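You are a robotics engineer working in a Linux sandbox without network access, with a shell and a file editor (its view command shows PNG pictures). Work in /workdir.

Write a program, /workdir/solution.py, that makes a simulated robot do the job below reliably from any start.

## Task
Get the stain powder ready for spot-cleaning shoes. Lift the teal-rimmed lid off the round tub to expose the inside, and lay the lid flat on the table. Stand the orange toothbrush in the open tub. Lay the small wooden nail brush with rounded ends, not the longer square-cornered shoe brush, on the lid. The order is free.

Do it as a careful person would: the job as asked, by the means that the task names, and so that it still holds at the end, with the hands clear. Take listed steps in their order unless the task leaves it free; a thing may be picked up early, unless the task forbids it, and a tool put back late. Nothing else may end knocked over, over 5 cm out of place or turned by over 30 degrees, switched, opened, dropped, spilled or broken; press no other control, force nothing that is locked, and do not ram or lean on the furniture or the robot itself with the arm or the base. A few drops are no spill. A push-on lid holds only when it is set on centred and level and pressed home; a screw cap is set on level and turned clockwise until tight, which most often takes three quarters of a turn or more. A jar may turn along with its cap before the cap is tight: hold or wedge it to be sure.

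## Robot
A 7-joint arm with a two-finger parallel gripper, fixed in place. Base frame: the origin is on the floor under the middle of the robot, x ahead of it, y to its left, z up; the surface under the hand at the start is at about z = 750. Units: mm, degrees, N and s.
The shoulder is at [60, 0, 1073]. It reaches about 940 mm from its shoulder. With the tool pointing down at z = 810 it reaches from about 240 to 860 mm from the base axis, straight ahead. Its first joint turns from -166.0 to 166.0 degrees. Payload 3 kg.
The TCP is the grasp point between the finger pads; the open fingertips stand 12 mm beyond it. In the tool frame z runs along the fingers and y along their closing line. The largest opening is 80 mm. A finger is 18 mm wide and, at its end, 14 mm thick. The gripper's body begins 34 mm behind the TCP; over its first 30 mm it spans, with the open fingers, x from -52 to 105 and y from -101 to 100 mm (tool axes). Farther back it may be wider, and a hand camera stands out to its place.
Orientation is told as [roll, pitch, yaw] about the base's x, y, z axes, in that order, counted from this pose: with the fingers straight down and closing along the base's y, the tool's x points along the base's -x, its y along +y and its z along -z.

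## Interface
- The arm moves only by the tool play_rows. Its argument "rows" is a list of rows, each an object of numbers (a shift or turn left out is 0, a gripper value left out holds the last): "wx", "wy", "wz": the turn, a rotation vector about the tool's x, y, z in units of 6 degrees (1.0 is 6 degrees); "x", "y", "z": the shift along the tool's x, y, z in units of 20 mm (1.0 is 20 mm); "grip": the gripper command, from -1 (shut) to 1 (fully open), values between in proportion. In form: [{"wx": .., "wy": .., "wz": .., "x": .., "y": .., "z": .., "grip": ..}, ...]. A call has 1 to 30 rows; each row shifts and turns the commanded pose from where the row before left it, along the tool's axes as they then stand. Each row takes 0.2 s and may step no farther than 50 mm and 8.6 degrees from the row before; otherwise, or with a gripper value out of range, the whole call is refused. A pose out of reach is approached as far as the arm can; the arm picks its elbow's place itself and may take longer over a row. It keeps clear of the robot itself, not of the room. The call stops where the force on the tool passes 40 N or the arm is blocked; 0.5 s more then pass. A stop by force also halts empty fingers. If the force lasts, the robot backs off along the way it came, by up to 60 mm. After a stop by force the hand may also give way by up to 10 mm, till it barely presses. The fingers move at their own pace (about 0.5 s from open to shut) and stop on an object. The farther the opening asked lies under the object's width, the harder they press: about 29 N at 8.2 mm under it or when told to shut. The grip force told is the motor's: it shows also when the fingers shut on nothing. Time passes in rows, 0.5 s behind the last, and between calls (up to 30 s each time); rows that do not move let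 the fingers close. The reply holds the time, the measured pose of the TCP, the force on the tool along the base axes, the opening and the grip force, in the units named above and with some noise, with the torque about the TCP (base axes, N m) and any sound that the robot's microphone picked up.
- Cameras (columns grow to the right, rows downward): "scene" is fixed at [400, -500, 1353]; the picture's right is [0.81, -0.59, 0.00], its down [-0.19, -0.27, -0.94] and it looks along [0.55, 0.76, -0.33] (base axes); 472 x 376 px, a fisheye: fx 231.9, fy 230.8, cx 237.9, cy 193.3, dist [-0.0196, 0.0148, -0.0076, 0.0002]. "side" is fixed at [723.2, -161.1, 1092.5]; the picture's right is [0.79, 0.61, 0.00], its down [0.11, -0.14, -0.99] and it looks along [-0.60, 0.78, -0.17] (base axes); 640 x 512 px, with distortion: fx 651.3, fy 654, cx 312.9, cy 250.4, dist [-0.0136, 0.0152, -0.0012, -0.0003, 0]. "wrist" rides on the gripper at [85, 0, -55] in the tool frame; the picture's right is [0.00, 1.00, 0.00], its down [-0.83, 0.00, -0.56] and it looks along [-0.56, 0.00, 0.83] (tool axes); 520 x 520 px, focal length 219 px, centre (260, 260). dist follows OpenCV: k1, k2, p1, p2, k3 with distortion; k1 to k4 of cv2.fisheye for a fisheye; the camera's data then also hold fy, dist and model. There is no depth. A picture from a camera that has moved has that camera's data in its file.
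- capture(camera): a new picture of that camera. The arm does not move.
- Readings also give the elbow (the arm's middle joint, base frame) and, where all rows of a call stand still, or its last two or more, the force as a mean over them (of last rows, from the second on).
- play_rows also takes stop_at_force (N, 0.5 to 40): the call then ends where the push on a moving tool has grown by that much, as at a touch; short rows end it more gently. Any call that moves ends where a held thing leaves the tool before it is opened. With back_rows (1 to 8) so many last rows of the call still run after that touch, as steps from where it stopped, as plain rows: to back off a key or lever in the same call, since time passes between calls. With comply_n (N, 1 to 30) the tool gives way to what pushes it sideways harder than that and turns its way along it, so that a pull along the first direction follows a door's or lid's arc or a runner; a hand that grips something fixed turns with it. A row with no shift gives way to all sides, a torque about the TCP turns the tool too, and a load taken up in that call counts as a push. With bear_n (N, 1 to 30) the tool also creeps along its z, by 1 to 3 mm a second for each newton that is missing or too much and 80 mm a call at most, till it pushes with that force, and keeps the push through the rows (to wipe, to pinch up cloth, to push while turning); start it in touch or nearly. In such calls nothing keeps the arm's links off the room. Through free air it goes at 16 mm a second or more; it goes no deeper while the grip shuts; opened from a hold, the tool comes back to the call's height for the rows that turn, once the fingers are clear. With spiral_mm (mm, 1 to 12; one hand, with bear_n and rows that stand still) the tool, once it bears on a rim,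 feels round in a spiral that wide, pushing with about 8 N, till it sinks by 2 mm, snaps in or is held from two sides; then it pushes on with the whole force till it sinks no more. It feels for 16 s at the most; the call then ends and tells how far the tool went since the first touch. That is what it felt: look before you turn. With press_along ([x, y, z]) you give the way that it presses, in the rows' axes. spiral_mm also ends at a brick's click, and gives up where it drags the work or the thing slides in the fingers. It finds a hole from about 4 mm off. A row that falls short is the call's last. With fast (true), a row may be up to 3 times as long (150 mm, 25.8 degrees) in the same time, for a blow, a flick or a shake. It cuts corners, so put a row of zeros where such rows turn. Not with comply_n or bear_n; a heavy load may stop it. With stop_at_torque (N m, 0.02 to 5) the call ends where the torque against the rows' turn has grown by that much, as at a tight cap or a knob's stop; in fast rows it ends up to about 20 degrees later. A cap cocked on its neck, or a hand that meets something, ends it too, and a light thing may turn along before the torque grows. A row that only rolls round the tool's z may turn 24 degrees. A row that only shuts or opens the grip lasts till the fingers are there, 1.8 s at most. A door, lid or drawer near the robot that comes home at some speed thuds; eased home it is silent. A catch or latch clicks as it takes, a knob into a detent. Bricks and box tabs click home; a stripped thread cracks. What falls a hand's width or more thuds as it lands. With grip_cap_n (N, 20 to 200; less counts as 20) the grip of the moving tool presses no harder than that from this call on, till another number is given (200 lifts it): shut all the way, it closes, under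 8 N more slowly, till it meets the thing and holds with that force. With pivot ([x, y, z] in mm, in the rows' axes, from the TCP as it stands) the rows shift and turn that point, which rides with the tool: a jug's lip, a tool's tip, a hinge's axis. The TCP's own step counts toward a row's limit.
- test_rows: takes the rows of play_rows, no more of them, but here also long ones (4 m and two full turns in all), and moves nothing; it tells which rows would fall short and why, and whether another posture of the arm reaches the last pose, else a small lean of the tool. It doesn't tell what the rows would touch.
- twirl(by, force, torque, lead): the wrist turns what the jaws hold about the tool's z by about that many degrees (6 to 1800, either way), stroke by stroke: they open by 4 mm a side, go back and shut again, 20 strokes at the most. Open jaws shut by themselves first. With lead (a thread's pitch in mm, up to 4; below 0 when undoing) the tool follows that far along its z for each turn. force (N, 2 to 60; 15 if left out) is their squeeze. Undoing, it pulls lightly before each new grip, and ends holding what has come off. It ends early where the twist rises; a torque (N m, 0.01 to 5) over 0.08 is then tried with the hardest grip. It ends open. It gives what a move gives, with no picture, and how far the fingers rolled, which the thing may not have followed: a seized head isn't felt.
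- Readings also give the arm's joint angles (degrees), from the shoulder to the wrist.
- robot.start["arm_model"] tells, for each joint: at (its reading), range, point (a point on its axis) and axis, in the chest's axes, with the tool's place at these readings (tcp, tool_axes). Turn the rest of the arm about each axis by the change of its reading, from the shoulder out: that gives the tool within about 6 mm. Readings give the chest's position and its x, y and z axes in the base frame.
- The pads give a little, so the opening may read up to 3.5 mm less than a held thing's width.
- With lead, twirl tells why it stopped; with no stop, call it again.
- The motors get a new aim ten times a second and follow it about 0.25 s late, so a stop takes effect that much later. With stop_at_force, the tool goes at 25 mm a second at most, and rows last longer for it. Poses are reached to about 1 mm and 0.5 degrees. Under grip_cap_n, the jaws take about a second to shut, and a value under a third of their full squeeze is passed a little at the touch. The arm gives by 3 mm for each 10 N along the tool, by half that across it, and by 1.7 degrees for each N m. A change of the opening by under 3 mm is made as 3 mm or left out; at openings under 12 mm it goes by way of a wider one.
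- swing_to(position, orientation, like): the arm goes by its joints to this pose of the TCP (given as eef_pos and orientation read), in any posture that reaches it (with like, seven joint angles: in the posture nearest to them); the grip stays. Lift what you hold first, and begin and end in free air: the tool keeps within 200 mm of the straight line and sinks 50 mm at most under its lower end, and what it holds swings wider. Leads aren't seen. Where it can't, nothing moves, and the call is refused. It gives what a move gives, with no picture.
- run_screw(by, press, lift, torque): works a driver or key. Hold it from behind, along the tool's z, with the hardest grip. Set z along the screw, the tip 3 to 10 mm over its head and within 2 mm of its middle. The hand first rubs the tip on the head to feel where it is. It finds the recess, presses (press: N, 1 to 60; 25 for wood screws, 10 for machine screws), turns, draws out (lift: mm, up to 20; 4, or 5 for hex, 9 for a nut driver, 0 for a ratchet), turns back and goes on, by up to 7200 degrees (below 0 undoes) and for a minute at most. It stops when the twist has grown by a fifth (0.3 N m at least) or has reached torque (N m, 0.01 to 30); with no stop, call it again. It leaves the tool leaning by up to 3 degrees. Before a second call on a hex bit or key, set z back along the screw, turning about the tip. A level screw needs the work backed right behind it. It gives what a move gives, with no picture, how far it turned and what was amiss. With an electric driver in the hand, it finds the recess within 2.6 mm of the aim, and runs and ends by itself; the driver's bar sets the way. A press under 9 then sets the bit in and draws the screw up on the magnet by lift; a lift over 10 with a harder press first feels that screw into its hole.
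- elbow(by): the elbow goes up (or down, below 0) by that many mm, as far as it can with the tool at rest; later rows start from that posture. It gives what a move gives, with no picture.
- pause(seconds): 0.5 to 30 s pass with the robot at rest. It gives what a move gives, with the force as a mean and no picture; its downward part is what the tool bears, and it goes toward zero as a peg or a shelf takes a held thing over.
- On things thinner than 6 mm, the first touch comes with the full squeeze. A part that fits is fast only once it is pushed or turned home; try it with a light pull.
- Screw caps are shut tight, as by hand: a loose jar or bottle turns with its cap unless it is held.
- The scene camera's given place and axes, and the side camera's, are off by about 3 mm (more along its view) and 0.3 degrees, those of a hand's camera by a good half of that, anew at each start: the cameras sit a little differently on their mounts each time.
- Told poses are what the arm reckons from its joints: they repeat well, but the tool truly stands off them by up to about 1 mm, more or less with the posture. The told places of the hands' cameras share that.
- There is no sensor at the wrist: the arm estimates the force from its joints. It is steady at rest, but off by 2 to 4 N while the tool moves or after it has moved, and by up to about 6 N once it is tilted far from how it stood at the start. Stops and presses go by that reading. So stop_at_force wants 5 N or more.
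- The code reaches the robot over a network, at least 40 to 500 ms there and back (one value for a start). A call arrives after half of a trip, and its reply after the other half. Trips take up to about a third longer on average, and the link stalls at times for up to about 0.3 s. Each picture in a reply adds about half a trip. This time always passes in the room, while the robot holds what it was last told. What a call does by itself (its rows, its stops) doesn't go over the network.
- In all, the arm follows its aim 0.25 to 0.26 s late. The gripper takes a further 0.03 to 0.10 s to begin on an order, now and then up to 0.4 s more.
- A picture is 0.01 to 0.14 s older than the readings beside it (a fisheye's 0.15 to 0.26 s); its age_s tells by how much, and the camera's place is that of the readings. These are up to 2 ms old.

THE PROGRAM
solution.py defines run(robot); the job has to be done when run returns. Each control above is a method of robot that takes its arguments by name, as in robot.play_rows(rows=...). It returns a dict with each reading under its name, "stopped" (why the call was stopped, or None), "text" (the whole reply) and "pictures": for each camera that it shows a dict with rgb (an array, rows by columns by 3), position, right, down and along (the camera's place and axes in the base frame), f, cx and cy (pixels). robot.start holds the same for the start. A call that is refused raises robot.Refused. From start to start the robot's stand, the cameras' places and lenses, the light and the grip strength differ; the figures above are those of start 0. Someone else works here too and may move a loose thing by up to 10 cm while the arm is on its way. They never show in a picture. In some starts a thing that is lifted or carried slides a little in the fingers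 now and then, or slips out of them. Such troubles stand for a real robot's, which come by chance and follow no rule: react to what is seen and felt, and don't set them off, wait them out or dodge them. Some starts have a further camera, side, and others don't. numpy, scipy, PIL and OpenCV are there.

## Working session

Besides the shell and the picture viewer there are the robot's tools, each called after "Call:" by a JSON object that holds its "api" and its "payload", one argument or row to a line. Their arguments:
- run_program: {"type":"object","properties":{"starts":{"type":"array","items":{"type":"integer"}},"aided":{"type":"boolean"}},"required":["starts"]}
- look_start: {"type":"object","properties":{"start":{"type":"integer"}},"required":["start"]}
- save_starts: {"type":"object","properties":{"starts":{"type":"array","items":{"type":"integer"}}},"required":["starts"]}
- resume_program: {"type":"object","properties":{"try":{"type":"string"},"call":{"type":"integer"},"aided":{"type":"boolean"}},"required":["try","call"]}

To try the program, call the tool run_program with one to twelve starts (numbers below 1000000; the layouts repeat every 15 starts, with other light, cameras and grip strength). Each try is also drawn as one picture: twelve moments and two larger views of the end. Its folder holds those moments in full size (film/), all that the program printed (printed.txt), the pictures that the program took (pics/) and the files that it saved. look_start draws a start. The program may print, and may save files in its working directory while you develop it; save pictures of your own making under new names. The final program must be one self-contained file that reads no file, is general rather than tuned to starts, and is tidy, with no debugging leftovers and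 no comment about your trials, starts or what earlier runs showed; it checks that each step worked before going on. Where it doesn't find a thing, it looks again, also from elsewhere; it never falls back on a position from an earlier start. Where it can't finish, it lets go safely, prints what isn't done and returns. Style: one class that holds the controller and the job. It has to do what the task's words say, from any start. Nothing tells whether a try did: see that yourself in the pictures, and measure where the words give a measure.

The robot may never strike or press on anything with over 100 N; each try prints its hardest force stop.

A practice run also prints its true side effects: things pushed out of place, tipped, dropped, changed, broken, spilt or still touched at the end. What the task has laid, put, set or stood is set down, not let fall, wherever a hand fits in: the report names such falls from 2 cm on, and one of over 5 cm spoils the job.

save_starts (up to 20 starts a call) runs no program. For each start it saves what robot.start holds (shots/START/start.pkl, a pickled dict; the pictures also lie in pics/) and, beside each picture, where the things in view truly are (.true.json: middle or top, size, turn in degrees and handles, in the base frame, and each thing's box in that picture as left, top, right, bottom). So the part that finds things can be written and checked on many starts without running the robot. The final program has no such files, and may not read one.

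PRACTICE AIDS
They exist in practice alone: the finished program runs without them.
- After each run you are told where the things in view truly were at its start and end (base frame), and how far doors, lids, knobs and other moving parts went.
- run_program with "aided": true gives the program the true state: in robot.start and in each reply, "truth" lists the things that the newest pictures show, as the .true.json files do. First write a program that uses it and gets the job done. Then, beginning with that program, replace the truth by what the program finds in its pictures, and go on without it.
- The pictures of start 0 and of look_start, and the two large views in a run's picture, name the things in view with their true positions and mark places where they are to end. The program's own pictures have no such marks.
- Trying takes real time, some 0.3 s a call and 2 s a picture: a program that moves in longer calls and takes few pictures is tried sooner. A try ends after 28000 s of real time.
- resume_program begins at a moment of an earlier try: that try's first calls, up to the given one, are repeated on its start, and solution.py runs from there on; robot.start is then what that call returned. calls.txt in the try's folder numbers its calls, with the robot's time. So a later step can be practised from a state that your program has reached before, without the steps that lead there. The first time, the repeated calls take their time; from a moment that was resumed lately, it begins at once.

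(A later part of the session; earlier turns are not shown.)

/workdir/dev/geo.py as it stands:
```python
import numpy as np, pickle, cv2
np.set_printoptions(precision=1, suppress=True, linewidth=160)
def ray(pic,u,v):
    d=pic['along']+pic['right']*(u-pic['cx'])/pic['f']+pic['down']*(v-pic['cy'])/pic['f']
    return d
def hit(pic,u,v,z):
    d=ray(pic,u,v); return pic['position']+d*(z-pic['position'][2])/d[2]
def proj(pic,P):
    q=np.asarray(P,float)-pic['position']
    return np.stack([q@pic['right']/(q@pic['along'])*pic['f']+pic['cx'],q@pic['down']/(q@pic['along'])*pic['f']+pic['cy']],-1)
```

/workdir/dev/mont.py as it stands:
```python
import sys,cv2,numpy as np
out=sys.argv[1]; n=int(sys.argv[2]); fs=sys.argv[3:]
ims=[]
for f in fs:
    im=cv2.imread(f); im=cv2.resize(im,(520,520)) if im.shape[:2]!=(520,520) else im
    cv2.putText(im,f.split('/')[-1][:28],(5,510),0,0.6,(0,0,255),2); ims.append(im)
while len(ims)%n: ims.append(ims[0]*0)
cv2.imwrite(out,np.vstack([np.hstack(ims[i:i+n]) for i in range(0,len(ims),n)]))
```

View /tmp/m.png

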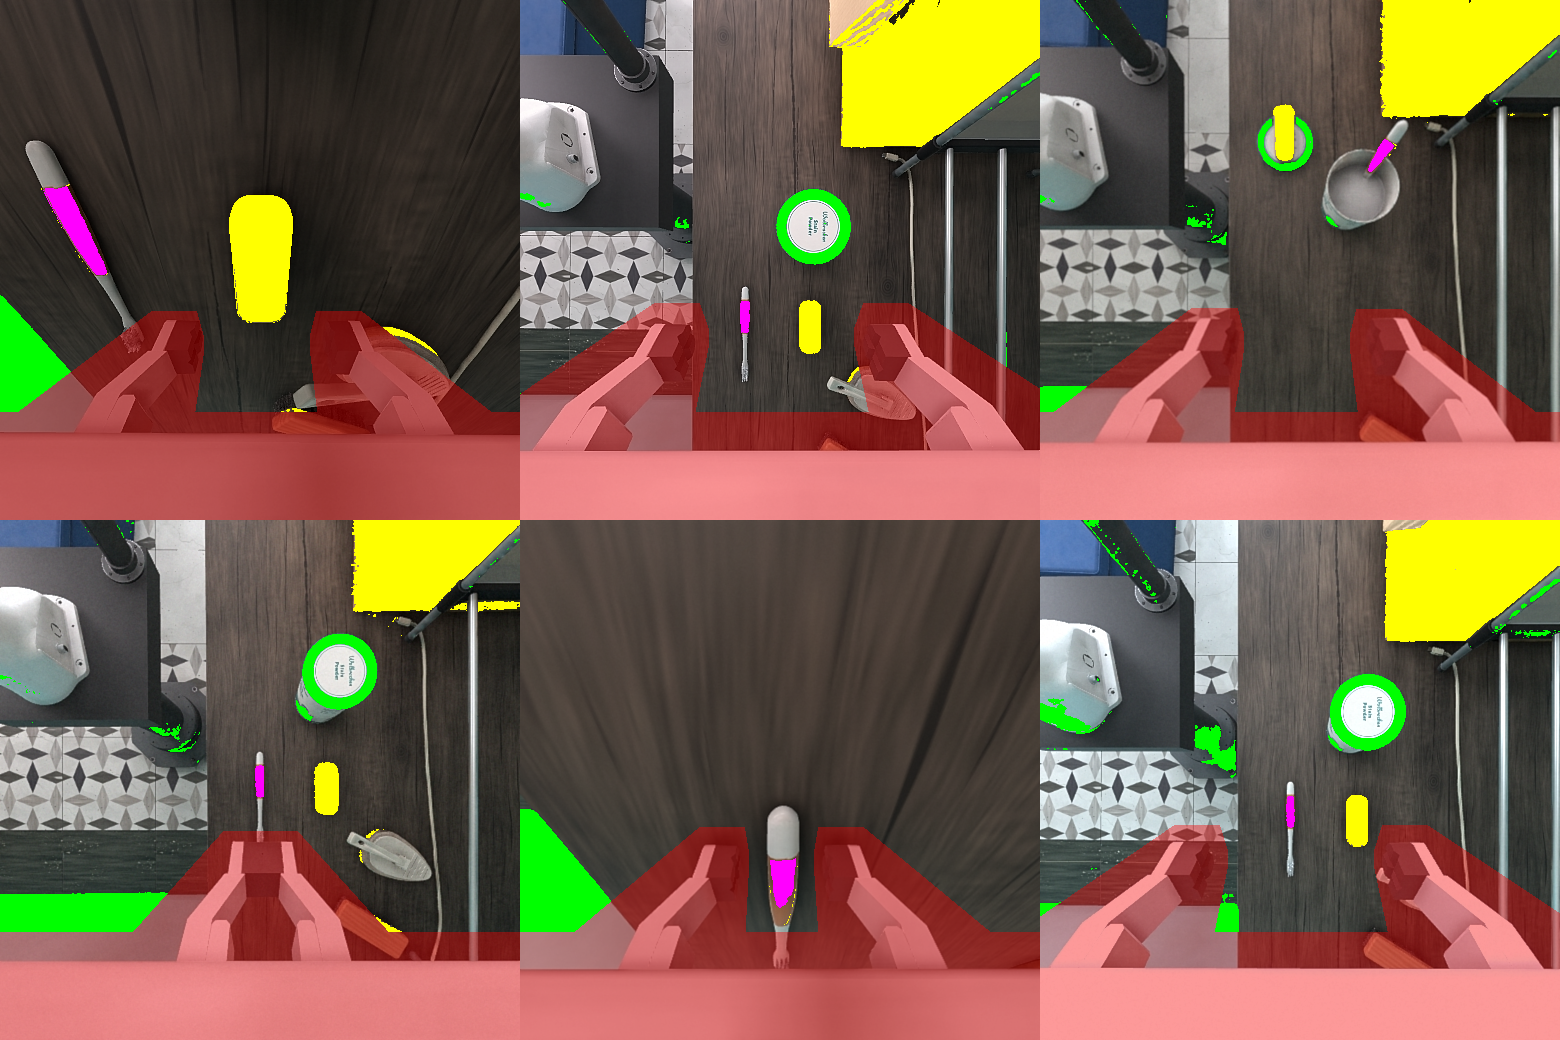

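```bash
cd /workdir; cat dev/see.py; echo ------; cat dev/lib.py
```

```text
from types import SimpleNamespace

import cv2
import numpy as np
from scipy import ndimage
from scipy.spatial.transform import Rotation

TABLE = 750.0
TUB_RADIUS, RIM = 52.0, TABLE + 125
LID_RADIUS, LID_HEIGHT = 56.0, 9.0
CAMERA = np.array([85.0, 0.0, -55.0])


def axes(angles):
    return Rotation.from_euler('xyz', angles, degrees=True).as_matrix() @ np.diag([-1.0, 1.0, -1.0])


def unit(heading):
    heading = np.radians(heading)
    return np.stack([np.cos(heading), np.sin(heading)], -1)


def heading_of(vector):
    return float(np.degrees(np.arctan2(vector[1], vector[0])))


def distance(a, b):
    return float(np.linalg.norm(np.subtract(a, b)))


def grid(centre, half, cell):
    steps = np.arange(-half, half + cell / 2, cell)
    return np.stack(np.meshgrid(steps, steps, indexing='ij'), -1) + centre


def at_height(xy, z):
    return np.concatenate([xy, np.full(np.shape(xy)[:-1] + (1,), z)], -1)


def project(view, points):
    local = (points - view.position) @ view.axes.T
    return local[..., :2] / np.maximum(local[..., 2:], 1.0) * view.f + view.centre


def onto_plane(view, pixels, z):
    rays = at_height((pixels - view.centre) / view.f, 1.0) @ view.axes
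    return view.position[:2] + rays[..., :2] * (z - view.position[2]) / np.minimum(rays[..., 2:], -0.05)


def sample(view, layer, xy, z):
    pixels = project(view, at_height(xy, z))
    return ndimage.map_coordinates(layer.astype(np.float32), [pixels[..., 1], pixels[..., 0]], order=1)


def read_picture(picture, gain, tcp, tool, opening):
    view = SimpleNamespace(position=np.array(picture['position']), f=picture['f'],
                           axes=np.array([picture['right'], picture['down'], picture['along']]),
                           centre=np.array([picture['cx'], picture['cy']]), rgb=picture['rgb'])
    rgb = cv2.GaussianBlur(picture['rgb'].astype(np.float32) * gain / 255, (0, 0), 0.7)
    hue, sat, view.value = cv2.split(cv2.cvtColor(rgb, cv2.COLOR_RGB2HSV))
    hand = np.zeros(hue.shape, np.uint8)
    hand[420:] = 1
    for side in (-1, 1):
        corners = [(x, side * (opening / 2 + y), z) for z, x1, y0, y1 in ((12, 9, 0, 13), (-10, 9, 0, 14), (-38, 16, -4, 38))
                   for x in (-x1, x1) for y in (y0, y1)]
        outline = cv2.convexHull(project(view, tcp + np.array(corners) @ tool.T).astype(np.int32))
        cv2.fillConvexPoly(hand, outline, 1)
    view.seen = cv2.dilate(hand, np.ones((17, 17), np.uint8)) == 0
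    view.tealness = (rgb[..., 1] + rgb[..., 2]) / 2 - rgb[..., 0]
    view.teal = (hue > 155) & (hue < 210) & (sat > 0.25) & (view.value > 0.1) & view.seen
    view.orange = (hue > 8) & (hue < 28) & (sat > 0.5) & (view.value > 0.2) & view.seen
    view.wood = (hue > 27) & (hue < 60) & (sat > 0.31) & (view.value > 0.15) & view.seen
    view.grey = (sat < 0.2) & view.seen
    return view


def blobs(view, mask, z):
    """Whole patches of a mask, as rectangles on the level z."""
    mask = cv2.morphologyEx(mask.astype(np.uint8), cv2.MORPH_OPEN, np.ones((3, 3), np.uint8))
    inner = cv2.erode(view.seen.astype(np.uint8), np.ones((5, 5), np.uint8), borderValue=0)
    for contour in cv2.findContours(mask, cv2.RETR_EXTERNAL, cv2.CHAIN_APPROX_NONE)[0]:
        pixels = contour[:, 0]
        if len(pixels) < 30 or not inner[pixels[:, 1], pixels[:, 0]].all():
            continue
        outline = onto_plane(view, pixels, z).astype(np.float32)
        m = cv2.moments(outline)
        if m['m00'] < 100:
            continue
        heading = np.degrees(np.arctan2(2 * m['mu11'], m['mu20'] - m['mu02'])) / 2
        frame = unit(np.array([heading, heading + 90]))
        low, high = (outline @ frame.T).min(0), (outline @ frame.T).max(0)
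        yield SimpleNamespace(at=(low + high) / 2 @ frame, heading=heading, length=high[0] - low[0],
                              width=high[1] - low[1], fill=m['m00'] / np.prod(high - low))


def find_nail_brush(view, base=TABLE):
    found = [b for b in blobs(view, view.wood, base + 28) if 80 < b.length < 115 and 14 < b.width < 50 and b.fill > 0.7]
    return min(found, key=lambda b: abs(b.length - 95) + abs(b.width - 36), default=None)


def find_toothbrush(view, base=TABLE):
    z = base + 6
    for grip in blobs(view, view.orange, z):
        if not (55 < grip.length < 95 and 5 < grip.width < 24):
            continue
        along, across = unit(grip.heading), unit(grip.heading + 90)

        def white(start, end):
            line = grip.at + np.linspace(start, end, 20)[:, None] * along
            strip = line[:, None] + np.arange(-5, 6)[:, None] * across
            beside = np.minimum(*(sample(view, view.value, line + s * across, z) for s in (-16, 16)))
            middle = sample(view, view.value * view.grey, strip, z).max(1)
            return np.mean(middle > 1.4 * beside + 0.02)

        ahead, behind = white(70, 115), white(-70, -115)
        if min(white(44, 58), white(-44, -58)) > 0.5 and abs(ahead - behind) > 0.3:
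            heading = grip.heading + (0 if ahead > behind else 180)
            return SimpleNamespace(at=grip.at + 32 * unit(heading), heading=heading, blob=grip)
    return None


def ring_mean(values, weights, inner, outer, cell):
    radius = np.linalg.norm(grid([0, 0], outer, cell), axis=-1)
    kernel = ((radius >= inner) & (radius <= outer)).astype(np.float32)
    total = cv2.filter2D(weights, -1, kernel, borderType=cv2.BORDER_CONSTANT)
    mean = cv2.filter2D(values * weights, -1, kernel, borderType=cv2.BORDER_CONSTANT) / np.maximum(total, 1)
    return np.where(total > 0.5 * kernel.sum(), mean, np.nan)


def fit_circle(view, layer, centre, radius, z):
    """Centre and radius of the circle near the given one where the layer falls off outward."""
    spokes = unit(np.arange(0, 360, 4.0))
    for reach in (10, 5):
        radii = np.arange(radius - reach, radius + reach, 0.25)
        xy = centre + radii[:, None] * spokes[:, None]
        slope = ndimage.gaussian_filter1d(sample(view, layer, xy, z), 3, order=1, axis=1, mode='nearest')
        good = sample(view, view.seen & ~view.wood & ~view.orange, xy, z).min(1) > 0.99
        points = (centre + radii[slope.argmin(1), None] * spokes)[good]
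        keep = np.ones(len(points), bool)
        for limit in (5, 3, 2, 1.5, 1.5):
            if keep.sum() < 30:
                return None
            fit = np.linalg.lstsq(at_height(2 * points[keep], 1.0), (points[keep] ** 2).sum(1), rcond=None)[0]
            centre, size = fit[:2], np.sqrt(fit[2] + fit[:2] @ fit[:2])
            keep = abs(np.linalg.norm(points - centre, axis=1) - size) < limit
    return SimpleNamespace(at=centre, radius=size, z=z, n=keep.sum())


def find_lid(view, z):
    xy = grid(view.position[:2], 400, 2)
    teal, seen = sample(view, view.teal, xy, z), sample(view, view.seen & ~view.wood, xy, z)
    score = np.nan_to_num(ring_mean(teal, seen, 44, 52, 2) - ring_mean(teal, seen, 60, 68, 2))
    best = np.unravel_index(score.argmax(), score.shape)
    lid = fit_circle(view, view.tealness, xy[best], LID_RADIUS, z) if score[best] > 0.65 else None
    if lid: lid.score = score[best]
    return lid if lid and abs(lid.radius - LID_RADIUS) < 5 else None


def find_open_tub(view, near):
    xy = grid(near, 200, 2)
    value, seen = sample(view, view.value, xy, RIM), sample(view, view.seen, xy, RIM)
    pale = sample(view, view.grey, xy, RIM) * (value > 1.3 * np.median(value[seen > 0]))
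    score = np.nan_to_num(ring_mean(pale, seen, 0, 50, 2) - ring_mean(pale, seen, 54, 62, 2))
    best = np.unravel_index(score.argmax(), score.shape)
    tub = fit_circle(view, view.value, xy[best], TUB_RADIUS, RIM) if score[best] > 0.5 else None
    if tub: tub.score = score[best]
    return tub if tub and abs(tub.radius - TUB_RADIUS) < 4 else None
------
import numpy as np, cv2, pickle
from scipy.spatial.transform import Rotation as Rot
np.set_printoptions(precision=1, suppress=True, linewidth=160)
R0 = np.diag([-1., 1., -1.])
def R_from(o): return Rot.from_euler('xyz', o, degrees=True).as_matrix() @ R0
def o_from(R): return Rot.from_matrix(R @ R0).as_euler('xyz', degrees=True)
def rot(axis, deg):
    a=np.array(axis,float); return Rot.from_rotvec(a/np.linalg.norm(a)*np.radians(deg)).as_matrix()
def down(yaw=0): return rot([0,0,1],yaw) @ R0
def frame(z,y):
    z=np.array(z,float); z/=np.linalg.norm(z); y=np.array(y,float); y-=z*(y@z); y/=np.linalg.norm(y)
    return np.column_stack([np.cross(y,z),y,z])
class B:
    def __init__(s, robot):
        s.r=robot; s.last=robot.start; s.n=0; s.shots=[]; s.sync()
    def sync(s): s.cp=s.p; s.cR=s.R
    @property
    def p(s): return np.array(s.last['eef_pos'],float)
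    @property
    def R(s): return R_from(s.last['orientation'])
    def log(s,tag):
        l=s.last
        print(tag,'t',l['time_s'],'p',l['eef_pos'],'o',l['orientation'],'F',l['wrist_force'],'w',l['gripper_width'],'ff',l['finger_force'],'q',l['joint angles'],'stop',(l['stopped'] or '')[:40], [x for x in l['text'].split('\n') if 'sound' in x.lower()])
    def rows(s,p,R,step=40,turn=8,p0=None,Ra=None):
        p0=s.p if p0 is None else p0; Ra=s.R if Ra is None else Ra
        p=np.array(p,float); rv=Rot.from_matrix(Ra.T@R).as_rotvec()
        n=int(max(1,np.ceil(np.linalg.norm(p-p0)/step),np.ceil(np.degrees(np.linalg.norm(rv))/turn)))
        out=[]
        for k in range(n):
            Rk=Ra@Rot.from_rotvec(rv*k/n).as_matrix()
            d=Rk.T@(p-p0)/n/20; w=np.degrees(rv)/n/6
            out.append(dict(x=d[0],y=d[1],z=d[2],wx=w[0],wy=w[1],wz=w[2]))
        return [{k:float(v) for k,v in r.items()} for r in out]
    def move(s,p,R=None,step=40,turn=8,tag='move',**kw):
        R=s.cR if R is None else R
        rows=s.rows(p,R,step,turn,s.cp,s.cR); s.cp=np.array(p,float); s.cR=R
        for i in range(0,len(rows),30):
            s.last=s.r.play_rows(rows=rows[i:i+30],**kw)
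            if s.last['stopped']: s.sync(); break
        if tag: s.log(tag)
        return s.last
    def grip(s,w,**kw):
        s.last=s.r.play_rows(rows=[dict(grip=float(np.clip(w/40-1,-1,1)))],**kw); s.log('grip %s'%w)
    def swing(s,p,R,like=None):
        kw={} if like is None else dict(like=[float(x) for x in like])
        s.last=s.r.swing_to(position=[float(x) for x in p],orientation=[float(x) for x in o_from(R)],**kw); s.log('swing'); s.sync()
    def cap(s,cam='wrist',name=None):
        got=s.r.capture(camera=cam); pic=got['pictures'][cam]; s.got=got
        name=name or 'c%02d'%s.n; s.n+=1
        cv2.imwrite('my_%s_%s.png'%(name,cam),pic['rgb'][...,::-1])
        pickle.dump((pic,got.get('truth'),{k:v for k,v in s.last.items() if k not in('pictures',)}),open('my_%s_%s.pkl'%(name,cam),'wb'))
        return pic
    def truth(s,name,src=None):
        t=(src or s.last).get('truth')
        if isinstance(t,dict): t=t.get('things',t)
        for x in t or []:
            if x['name']==name: return x

def side(az,pitch,cam=1):
    a,t=np.radians(az),np.radians(pitch)
    z=np.array([np.cos(a)*np.cos(t),np.sin(a)*np.cos(t),-np.sin(t)])
    up=np.array([np.cos(a)*np.sin(t),np.sin(a)*np.sin(t),np.cos(t)])
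    return frame(z,up*cam)
def _tr(s,*names):
    for n in names or ('lid','stain powder tub'):
        t=s.truth(n)
        if t: print('    ',n,t['centre'],'yaw',t['yaw'],'tilt',t['tilt'],t['foot_top_z'])
B.tr=_tr
def _st(s,tag=''):
    l=s.last; a=s.truth('lid'); t=s.truth('stain powder tub')
    snd=[x for x in l['text'].split('\n') if 'sound' in x.lower() or 'heard' in x.lower() or 'micro' in x.lower()]
    print('%-10s'%tag,l['time_s'],l['eef_pos'],l['orientation'],'F',l['wrist_force'],'T',l['wrist_torque'],'w',l['gripper_width'],
      'lid',a and [int(x) for x in a['centre']],a and (a['tilt'],a['yaw']),'tub',t and [int(x) for x in t['centre']],t and (t['tilt'],t['yaw']),(l['stopped'] or '')[:30],snd or '')
B.st=_st
def flat(az,pitch):
    return side(az,pitch)@rot([0,0,1],90)
```

```bash
cd /workdir; cat dev/e17.py; echo ------; cat dev/t1.py; echo -----; cat dev/st.py; ls dev runs
```

```text
Z=np.array([0,0,1.])
def unit(a): return np.array([np.cos(np.radians(a)),np.sin(np.radians(a)),0])
class Lost(Exception): pass
def run(robot):
    b=B(robot); K={}
    out=open('log.txt','w')
    def log(*a): out.write(' '.join(map(str,a))+'\n'); out.flush()
    def st(tag):
        l=b.last; s=''
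        for n,sh in (('stain powder tub','tub'),('lid','lid'),('nail brush','nail'),('toothbrush','tooth')):
            t=b.truth(n)
            if t: s+=' %s %s y%d t%d'%(sh,[int(x) for x in t['centre']],t['yaw'],t['tilt'])
        log('%-7s'%tag,l['time_s'],[int(x) for x in l['eef_pos']],'w',l['gripper_width'],s,(l['stopped'] or '')[:50],[x for x in l['text'].split('\n') if 'heard' in x] or '','q',[int(x) for x in l['joint angles']])
    def mv(p,R=None,tag='',**kw):
        b.move(p,R,tag=None,**kw); st(tag)
        s=b.last['stopped'] or ''
        if 'changed by' in s: return
        if s or np.linalg.norm(b.p-p)>6:
            log(b.last['text']); print(tag,s or 'short'); b.sync(); cap('stop'); raise Lost
    def grip(w): b.last=robot.play_rows(rows=[dict(grip=w/40-1)]); st('w%d'%w)
    def cap(name):
        b.cap('wrist','%02d_%s'%(b.n,name))
        for t in b.got['truth'] if isinstance(b.got['truth'],list) else b.got['truth']['things']:
            if 'yaw' in t: K[t['name']]=(np.array(t['centre']),t['yaw'])
    def top(c,h,name,yaw=0):
        R=down(yaw)@rot([0,1,0],34); mv(np.r_[c[:2],h]-R@[85,0,-55],R,name); cap(name)
    R=down(0)@rot([0,1,0],34)
    b.last=robot.swing_to(position=[270,470,1110],orientation=[0,34,0],like=[55,0,5,105,30,90,55]); b.sync(); st('swing'); log(b.last['text']); cap('survey')
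    def lid():
        for k in range(4):
            L=K['lid'][0]; top(L,1060,'lid')
            if np.linalg.norm(K['lid'][0]-L)>1.5: continue
            az=150; u=unit(az); T=[0,0,12]; C=[0,14,12]
            def go(d,z,pit,C,tag,step=3,**kw):
                R=side(az,pit); mv(np.r_[L[:2],z]-u*d-R@np.array(C,float),R,tag,step=step,**kw)
            mv(L-u*110+Z*150,down(az-90),'turn'); mv(L-u*110+Z*100,side(az,5),'side'); grip(0)
            go(66,866,5,C,'near',20); cap('near')
            if np.linalg.norm(K['lid'][0]-L)<1.5: break
            mv(b.cp+Z*150)
        go(48.5,866,5,C,'in',3); cap('in'); go(48.5,874,0,C,'raise',1.5)
        for w in (12,16,20,24):
            grip(w)
            if 'pop' in b.last['text']: break
        grip(0)
        go(64,874,0,C,'back',4); go(64,881,0,T,'up',5); grip(36); cap('loose')
        go(47.5,881,0,T,'in'); grip(0); go(47.5,889,0,T,'lift'); cap('pinch'); go(64.5,889,0,T,'shift',4); go(64.5,881,0,T,'rest'); grip(40)
        go(50.5,881,0,T,'deeper'); grip(0); go(50.5,892,0,T,'lift',5); cap('deep'); go(70,892,0,T,'back',10); mv(b.cp+unit(az+90)*150,None,'aside',step=25)
        G=np.r_[L[:2]+[-120,-120],750]; F=np.array([0,-5,107.])
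        R=side(az,46); mv(G+u*56+Z*12-R@F,R,'lean',step=20,turn=6); cap('lean')
        mv(G+u*56-Z*2-R@F,R,'touch',step=3,stop_at_force=5); grip(80)
        p=b.cp.copy(); p[2]=799; mv(p-u*8,None,'down',step=4); mv(b.cp-u*25,None,'out',step=3)
        mv(b.cp+Z*200,down(az-90),'up')
    def nail():
        grip(60)
        for k in range(6):
            N,y=K['nail brush']; y=(y+90)%180-90
            if k==0: top(N,1050,'ntop'); N,y=K['nail brush']; y=(y+90)%180-90; mv(np.r_[N[:2],950],down(y),'over')
            mv(np.r_[N[:2],840],down(y),'above'); cap('nabove')
            if np.linalg.norm(K['nail brush'][0]-N)>1.5: continue
            mv(np.r_[N[:2],775],down(y),'down',step=12); cap('ndown')
            if np.linalg.norm(K['nail brush'][0]-N)>1.5: mv(b.cp+Z*65); continue
            break
        grip(0); mv(b.cp+Z*30,None,'lift',step=10); cap('nheld')
        mv(b.cp+Z*125,None,'up',step=25); D=K['lid'][0]
        mv(np.r_[D[:2],930],down(0),'carry',step=25)
        for k in range(4):
            D=K['lid'][0]; mv(np.r_[D[:2],830],down(0),'above',step=20); cap('nover')
            if np.linalg.norm(K['lid'][0]-D)<1.5: break
        mv(np.r_[D[:2],795],None,'near',step=12); mv(np.r_[D[:2],782],None,'touch',step=3,stop_at_force=6); grip(60); mv(b.cp+Z*200,None,'up',step=25)
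    def tooth():
        grip(40)
        for k in range(6):
            if k==0: top(K['toothbrush'][0],1050,'ttop')
            N,y=K['toothbrush']; R=down(y); G=np.r_[N[:2],768]-unit(y)*67
            if k==0: mv(G+Z*190,R,'over')
            mv(G+Z*60,R,'above'); cap('tabove')
            if np.linalg.norm(K['toothbrush'][0]-N)>1.5: continue
            mv(G,R,'down',step=12); cap('tdown')
            if np.linalg.norm(K['toothbrush'][0]-N)>1.5: mv(b.cp+Z*60); continue
            break
        mv(G-Z*8,R,'table',step=2,stop_at_force=5); grip(0); foot=np.array([-162,0,6.5])
        mv(b.cp+Z*30,None,'lift',step=10); cap('theld'); mv(b.cp+Z*190,None,'up',step=25)
        R=flat(150,12); u=unit(150)*17
        for k in range(4):
            D=K['stain powder tub'][0]; mv(np.r_[D[:2],895]+u-R@foot,R,'over',step=25); cap('tover')
            if np.linalg.norm(K['stain powder tub'][0]-D)<1.5: break
        mv(np.r_[D[:2],770]+u-R@foot,R,'in',step=12); cap('tin')
        mv(np.r_[D[:2],749]+u-R@foot,R,'touch',step=2,stop_at_force=5); mv(b.cp+Z,None,'ease'); grip(19); grip(60)
        mv(b.cp-R[:,2]*70,None,'back',step=12); cap('tback'); mv(b.cp+Z*100,down(0),'up')
    for f,n in ((lid,1),(nail,3),(tooth,3)):
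        for k in range(n):
            try: f(); ok=1
            except Lost:
                ok=0; b.last=robot.play_rows(rows=[dict(grip=1)]); mv(np.r_[b.p[:2],max(b.p[2],1050)],None,'rise'); mv(b.cp,down(20))
            top([230,480],1190,'survey')
            if ok: break
        if not ok: return
------
import sys,glob,pickle,time; sys.path.insert(0,'/workdir/dev')
from see import *
np.set_printoptions(precision=1,suppress=True,linewidth=200)
def things(t): return {x['name']:x for x in (t if isinstance(t,list) else t['things'])}
def load(f):
    p,t,l=pickle.load(open(f,'rb'))
    first=pickle.load(open(sorted(glob.glob(f.rsplit('/',1)[0]+'/my_*.pkl'))[0],'rb'))[0]
    w=np.median(first['rgb'][470:515,120:400].reshape(-1,3),0)
    return read_picture(p,(w.mean()/w).astype(np.float32),np.array(l['eef_pos']),axes(l['orientation']),l['gripper_width']),things(t)
if __name__=='__main__':
    what=sys.argv[1]
    for f in sorted(sum((glob.glob(g) for g in sys.argv[2:]),[])):
        v,T=load(f); name='/'.join(f.split('/')[-2:])[:-10]
        if what=='lid':
            r=[find_lid(v,z) for z in (RIM+4,TABLE+9)]; t=T.get('lid')
            print(name,t and t['centre'][2],*[x and '%s r%.1f n%d s%.2f'%(x.at-t['centre'][:2],x.radius,x.n,x.score) for x in r])
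        if what=='tub':
            t=T.get('stain powder tub'); x=find_open_tub(v,np.array(t['centre'][:2])+20)
            print(name,T['lid']['centre'][2] if 'lid' in T else None,x and '%s r%.1f n%d s%.2f'%(x.at-t['centre'][:2],x.radius,x.n,x.score))
        if what=='nail':
            t=T.get('nail brush'); x=find_nail_brush(v)
            print(name,t and t['centre'][2],x and t and '%s h%.1f l%.0f w%.0f f%.2f'%(x.at-t['centre'][:2],x.heading-t['yaw'],x.length,x.width,x.fill))
        if what=='tooth':
            t=T.get('toothbrush'); x=find_toothbrush(v)
            print(name,t and t['centre'][2],x and t and '%s h%.1f l%.0f w%.0f'%(x.at-t['centre'][:2],x.heading-t['yaw'],x.blob.length,x.blob.width))
-----
import pickle,sys,time,cv2
sys.path.insert(0,'/workdir/dev')
from geo import *
def rectify(p,f=219.,size=(520,460),c=(260,260)):
    # virtual camera looking straight down, columns along +y, rows along +x
    K=np.array([[p['f'],0,p['cx']],[0,p['f'],p['cy']],[0,0,1]]); Rc=np.array([p['right'],p['down'],p['along']])
    V=np.array([[0,1,0],[1,0,0],[0,0,-1.]]); Kv=np.array([[f,0,c[0]],[0,f,c[1]],[0,0,1]])
    H=K@Rc@V.T@np.linalg.inv(Kv)
    return cv2.warpPerspective(p['rgb'],H,size,flags=cv2.INTER_CUBIC|cv2.WARP_INVERSE_MAP)
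out=[]
for s in (1030,12,1012):
  row=[]
  for a,b in (('a0','a40'),('a0','a70'),('b0','b70')):
    A=pickle.load(open(f'runs/031_start{s}/my_{a}_wrist.pkl','rb'))[0]; B=pickle.load(open(f'runs/031_start{s}/my_{b}_wrist.pkl','rb'))[0]
    t=time.time()
    ia,ib=rectify(A),rectify(B); base=B['position']-A['position']
    sg=cv2.StereoSGBM_create(8,80,5,P1=8*3*25,P2=32*3*25,disp12MaxDiff=1,uniquenessRatio=10,speckleWindowSize=60,speckleRange=1,mode=cv2.STEREO_SGBM_MODE_HH)
    d=sg.compute(ia,ib)/16.; ok=d>=8
    z=A['position'][2]-219*base[1]/np.maximum(d,1)
    print(s,a,b,base,time.time()-t,np.median(z[120:200,215:250]),np.std(z[120:200,215:250]))
    im=cv2.applyColorMap(np.clip((z-720)/180*255,0,255).astype(np.uint8),cv2.COLORMAP_JET); im[~ok]=0
    if not row: row.append(ia[...,::-1])
    row.append(im)
  out.append(np.hstack(row))
cv2.imwrite('/tmp/m.png',cv2.resize(np.vstack(out),None,fx=.8,fy=.8,interpolation=cv2.INTER_AREA))
dev:
e1.py
e10.py
e11.py
e12.py
e13.py
e14.py
e15.py
e16.py
e17.py
e18.py
e19.py
e2.py
e3.py
e4.py
e5.py
e6.py
e7.py
e8.py
e9.py
geo.py
kin.py
lib.py
mont.py
see.py
st.py
t1.py

runs:
002_start0
003_start0
004_start0
005_start0
006_start0
007_start0
008_start0
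009_start0
010_start0
011_start0
012_start0
013_start0
014_start0
015_start0
016_start0
017_start0
018_start0
019_start1
020_start1
020_start2
020_start3
020_start4
021_start1
021_start2
021_start3
021_start4
021_start5
021_start6
022_start3
023_start4
024_start10
024_start11
024_start12
024_start13
024_start14
024_start15
024_start5
024_start7
024_start8
024_start9
025_start12
025_start5
026_start12
026_start5
027_start5
031_start1012
031_start1013
031_start1030
031_start1034
031_start12
```

```bash
cd /workdir; python dev/t1.py tub 'runs/024_*/my_*survey*.pkl' 'runs/024_*/my_*ntop*.pkl' 'runs/024_*/my_*ttop*.pkl' 'runs/024_start1[0-3]/my_*tover*.pkl' | cut -c5- | head -80
```

```text
start10/my_00_survey 874.0 [ 9.2 -9.9] r52.3 n39 s0.64
start10/my_08_survey 755.0 [ 1.  -1.9] r52.7 n86 s0.67
start10/my_09_ntop 755.0 None
start10/my_14_survey 755.0 [ 0.7 -2. ] r52.6 n84 s0.70
start10/my_15_ttop 755.0 [-0.7 -1.7] r53.4 n42 s0.72
start10/my_19_tover 755.0 None
start10/my_22_survey 755.0 None
start11/my_00_survey 874.0 [ 8.3 -5.2] r51.3 n38 s0.64
start11/my_08_survey 755.0 [0.9 3.7] r51.9 n82 s0.71
start11/my_09_ntop 755.0 None
start11/my_14_survey 755.0 [0.9 3.6] r51.9 n85 s0.72
start11/my_15_ntop 755.0 None
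start11/my_20_survey 755.0 [1.  3.6] r51.9 n86 s0.73
start11/my_21_ttop 755.0 [2.2 1.3] r52.3 n41 s0.64
start11/my_25_tover 755.0 None
start11/my_28_survey 755.0 None
start13/my_00_survey 874.0 [  6.5 -11.4] r51.7 n36 s0.65
start13/my_08_survey 755.0 [-1.1 -2.9] r52.4 n83 s0.69
start13/my_09_ntop 755.0 None
start13/my_14_survey 755.0 [-0.8 -2.7] r52.4 n84 s0.71
start13/my_15_ttop 755.0 [-0.4 -2.3] r52.5 n39 s0.61
start13/my_19_tover 755.0 None
start13/my_22_survey 755.0 None
start14/my_00_survey 874.0 [ 7.6 -6. ] r51.6 n38 s0.63
start14/my_08_survey 755.0 [-0.7  2.7] r52.3 n84 s0.73
start14/my_09_ntop 755.0 None
start14/my_15_survey 755.0 [-0.5  2.5] r52.3 n85 s0.72
start14/my_16_ttop 755.0 None
start14/my_23_survey 755.0 None
start15/my_00_survey 874.0 [ 5.2 -9.7] r49.1 n58 s0.64
start15/my_08_survey 755.0 [ 2.3 -1.5] r51.7 n78 s0.86
start15/my_09_ntop 755.0 None
start15/my_16_survey 755.0 [ 1.9 -1.2] r51.7 n78 s0.86
start15/my_17_ttop 755.0 None
start15/my_22_survey 755.0 [ 2.3 -1.4] r51.8 n78 s0.86
start15/my_23_ttop 755.0 None
start15/my_30_survey 755.0 [ 1.3 -0.7] r51.8 n74 s0.77
start7/my_00_survey 874.0 [-7.1 -3.3] r48.3 n48 s0.62
start7/my_08_survey 878.0 [ 3.7 -4.7] r49.5 n55 s0.62
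start7/my_09_ntop 878.0 None
start8/my_00_survey 874.0 [ 3.8 -7.5] r52.5 n37 s0.65
start8/my_08_survey 755.0 [-3.8  1.6] r53.0 n87 s0.68
start8/my_09_ntop 755.0 None
start8/my_14_survey 755.0 [-3.8  1.3] r53.0 n87 s0.68
start8/my_15_ttop 755.0 None
start8/my_22_survey 755.0 None
start9/my_00_survey 874.0 [12.1 -9.9] r51.8 n42 s0.66
start9/my_08_survey 755.0 [ 3.6 -1.7] r52.6 n85 s0.71
start9/my_09_ntop 755.0 None
start9/my_14_survey 755.0 [ 3.8 -2. ] r52.5 n82 s0.71
start9/my_15_ttop 755.0 [ 4.2 -1.7] r52.5 n42 s0.59
start9/my_22_survey 755.0 None
```

View /workdir/start0/pics/000_scene.png

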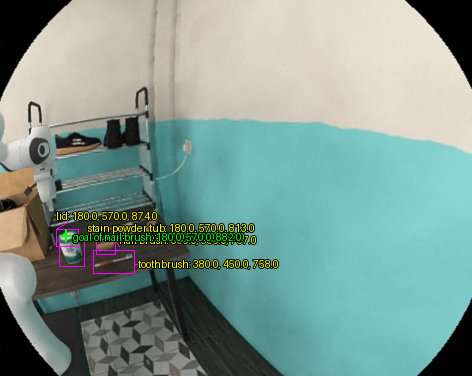

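```bash
cd /workdir; ls runs/024_start10; python dev/mont.py /tmp/m.png 3 runs/024_start10/my_00_survey_wrist.png runs/024_start10/my_08_survey_wrist.png runs/024_start10/my_22_survey_wrist.png runs/024_start10/my_15_ttop_wrist.png runs/024_start10/my_17_tdown_wrist.png runs/024_start10/my_18_theld_wrist.png
```

```text
calls.txt
film
film.png
log.txt
my_00_survey_wrist.pkl
my_00_survey_wrist.png
my_01_lid_wrist.pkl
my_01_lid_wrist.png
my_02_near_wrist.pkl
my_02_near_wrist.png
my_03_in_wrist.pkl
my_03_in_wrist.png
my_04_loose_wrist.pkl
my_04_loose_wrist.png
my_05_pinch_wrist.pkl
my_05_pinch_wrist.png
my_06_deep_wrist.pkl
my_06_deep_wrist.png
my_07_lean_wrist.pkl
my_07_lean_wrist.png
my_08_survey_wrist.pkl
my_08_survey_wrist.png
my_09_ntop_wrist.pkl
my_09_ntop_wrist.png
my_10_nabove_wrist.pkl
my_10_nabove_wrist.png
my_11_ndown_wrist.pkl
my_11_ndown_wrist.png
my_12_nheld_wrist.pkl
my_12_nheld_wrist.png
my_13_nover_wrist.pkl
my_13_nover_wrist.png
my_14_survey_wrist.pkl
my_14_survey_wrist.png
my_15_ttop_wrist.pkl
my_15_ttop_wrist.png
my_16_tabove_wrist.pkl
my_16_tabove_wrist.png
my_17_tdown_wrist.pkl
my_17_tdown_wrist.png
my_18_theld_wrist.pkl
my_18_theld_wrist.png
my_19_tover_wrist.pkl
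my_19_tover_wrist.png
my_20_tin_wrist.pkl
my_20_tin_wrist.png
my_21_tback_wrist.pkl
my_21_tback_wrist.png
my_22_survey_wrist.pkl
my_22_survey_wrist.png
pics
printed.txt
solution.py
```

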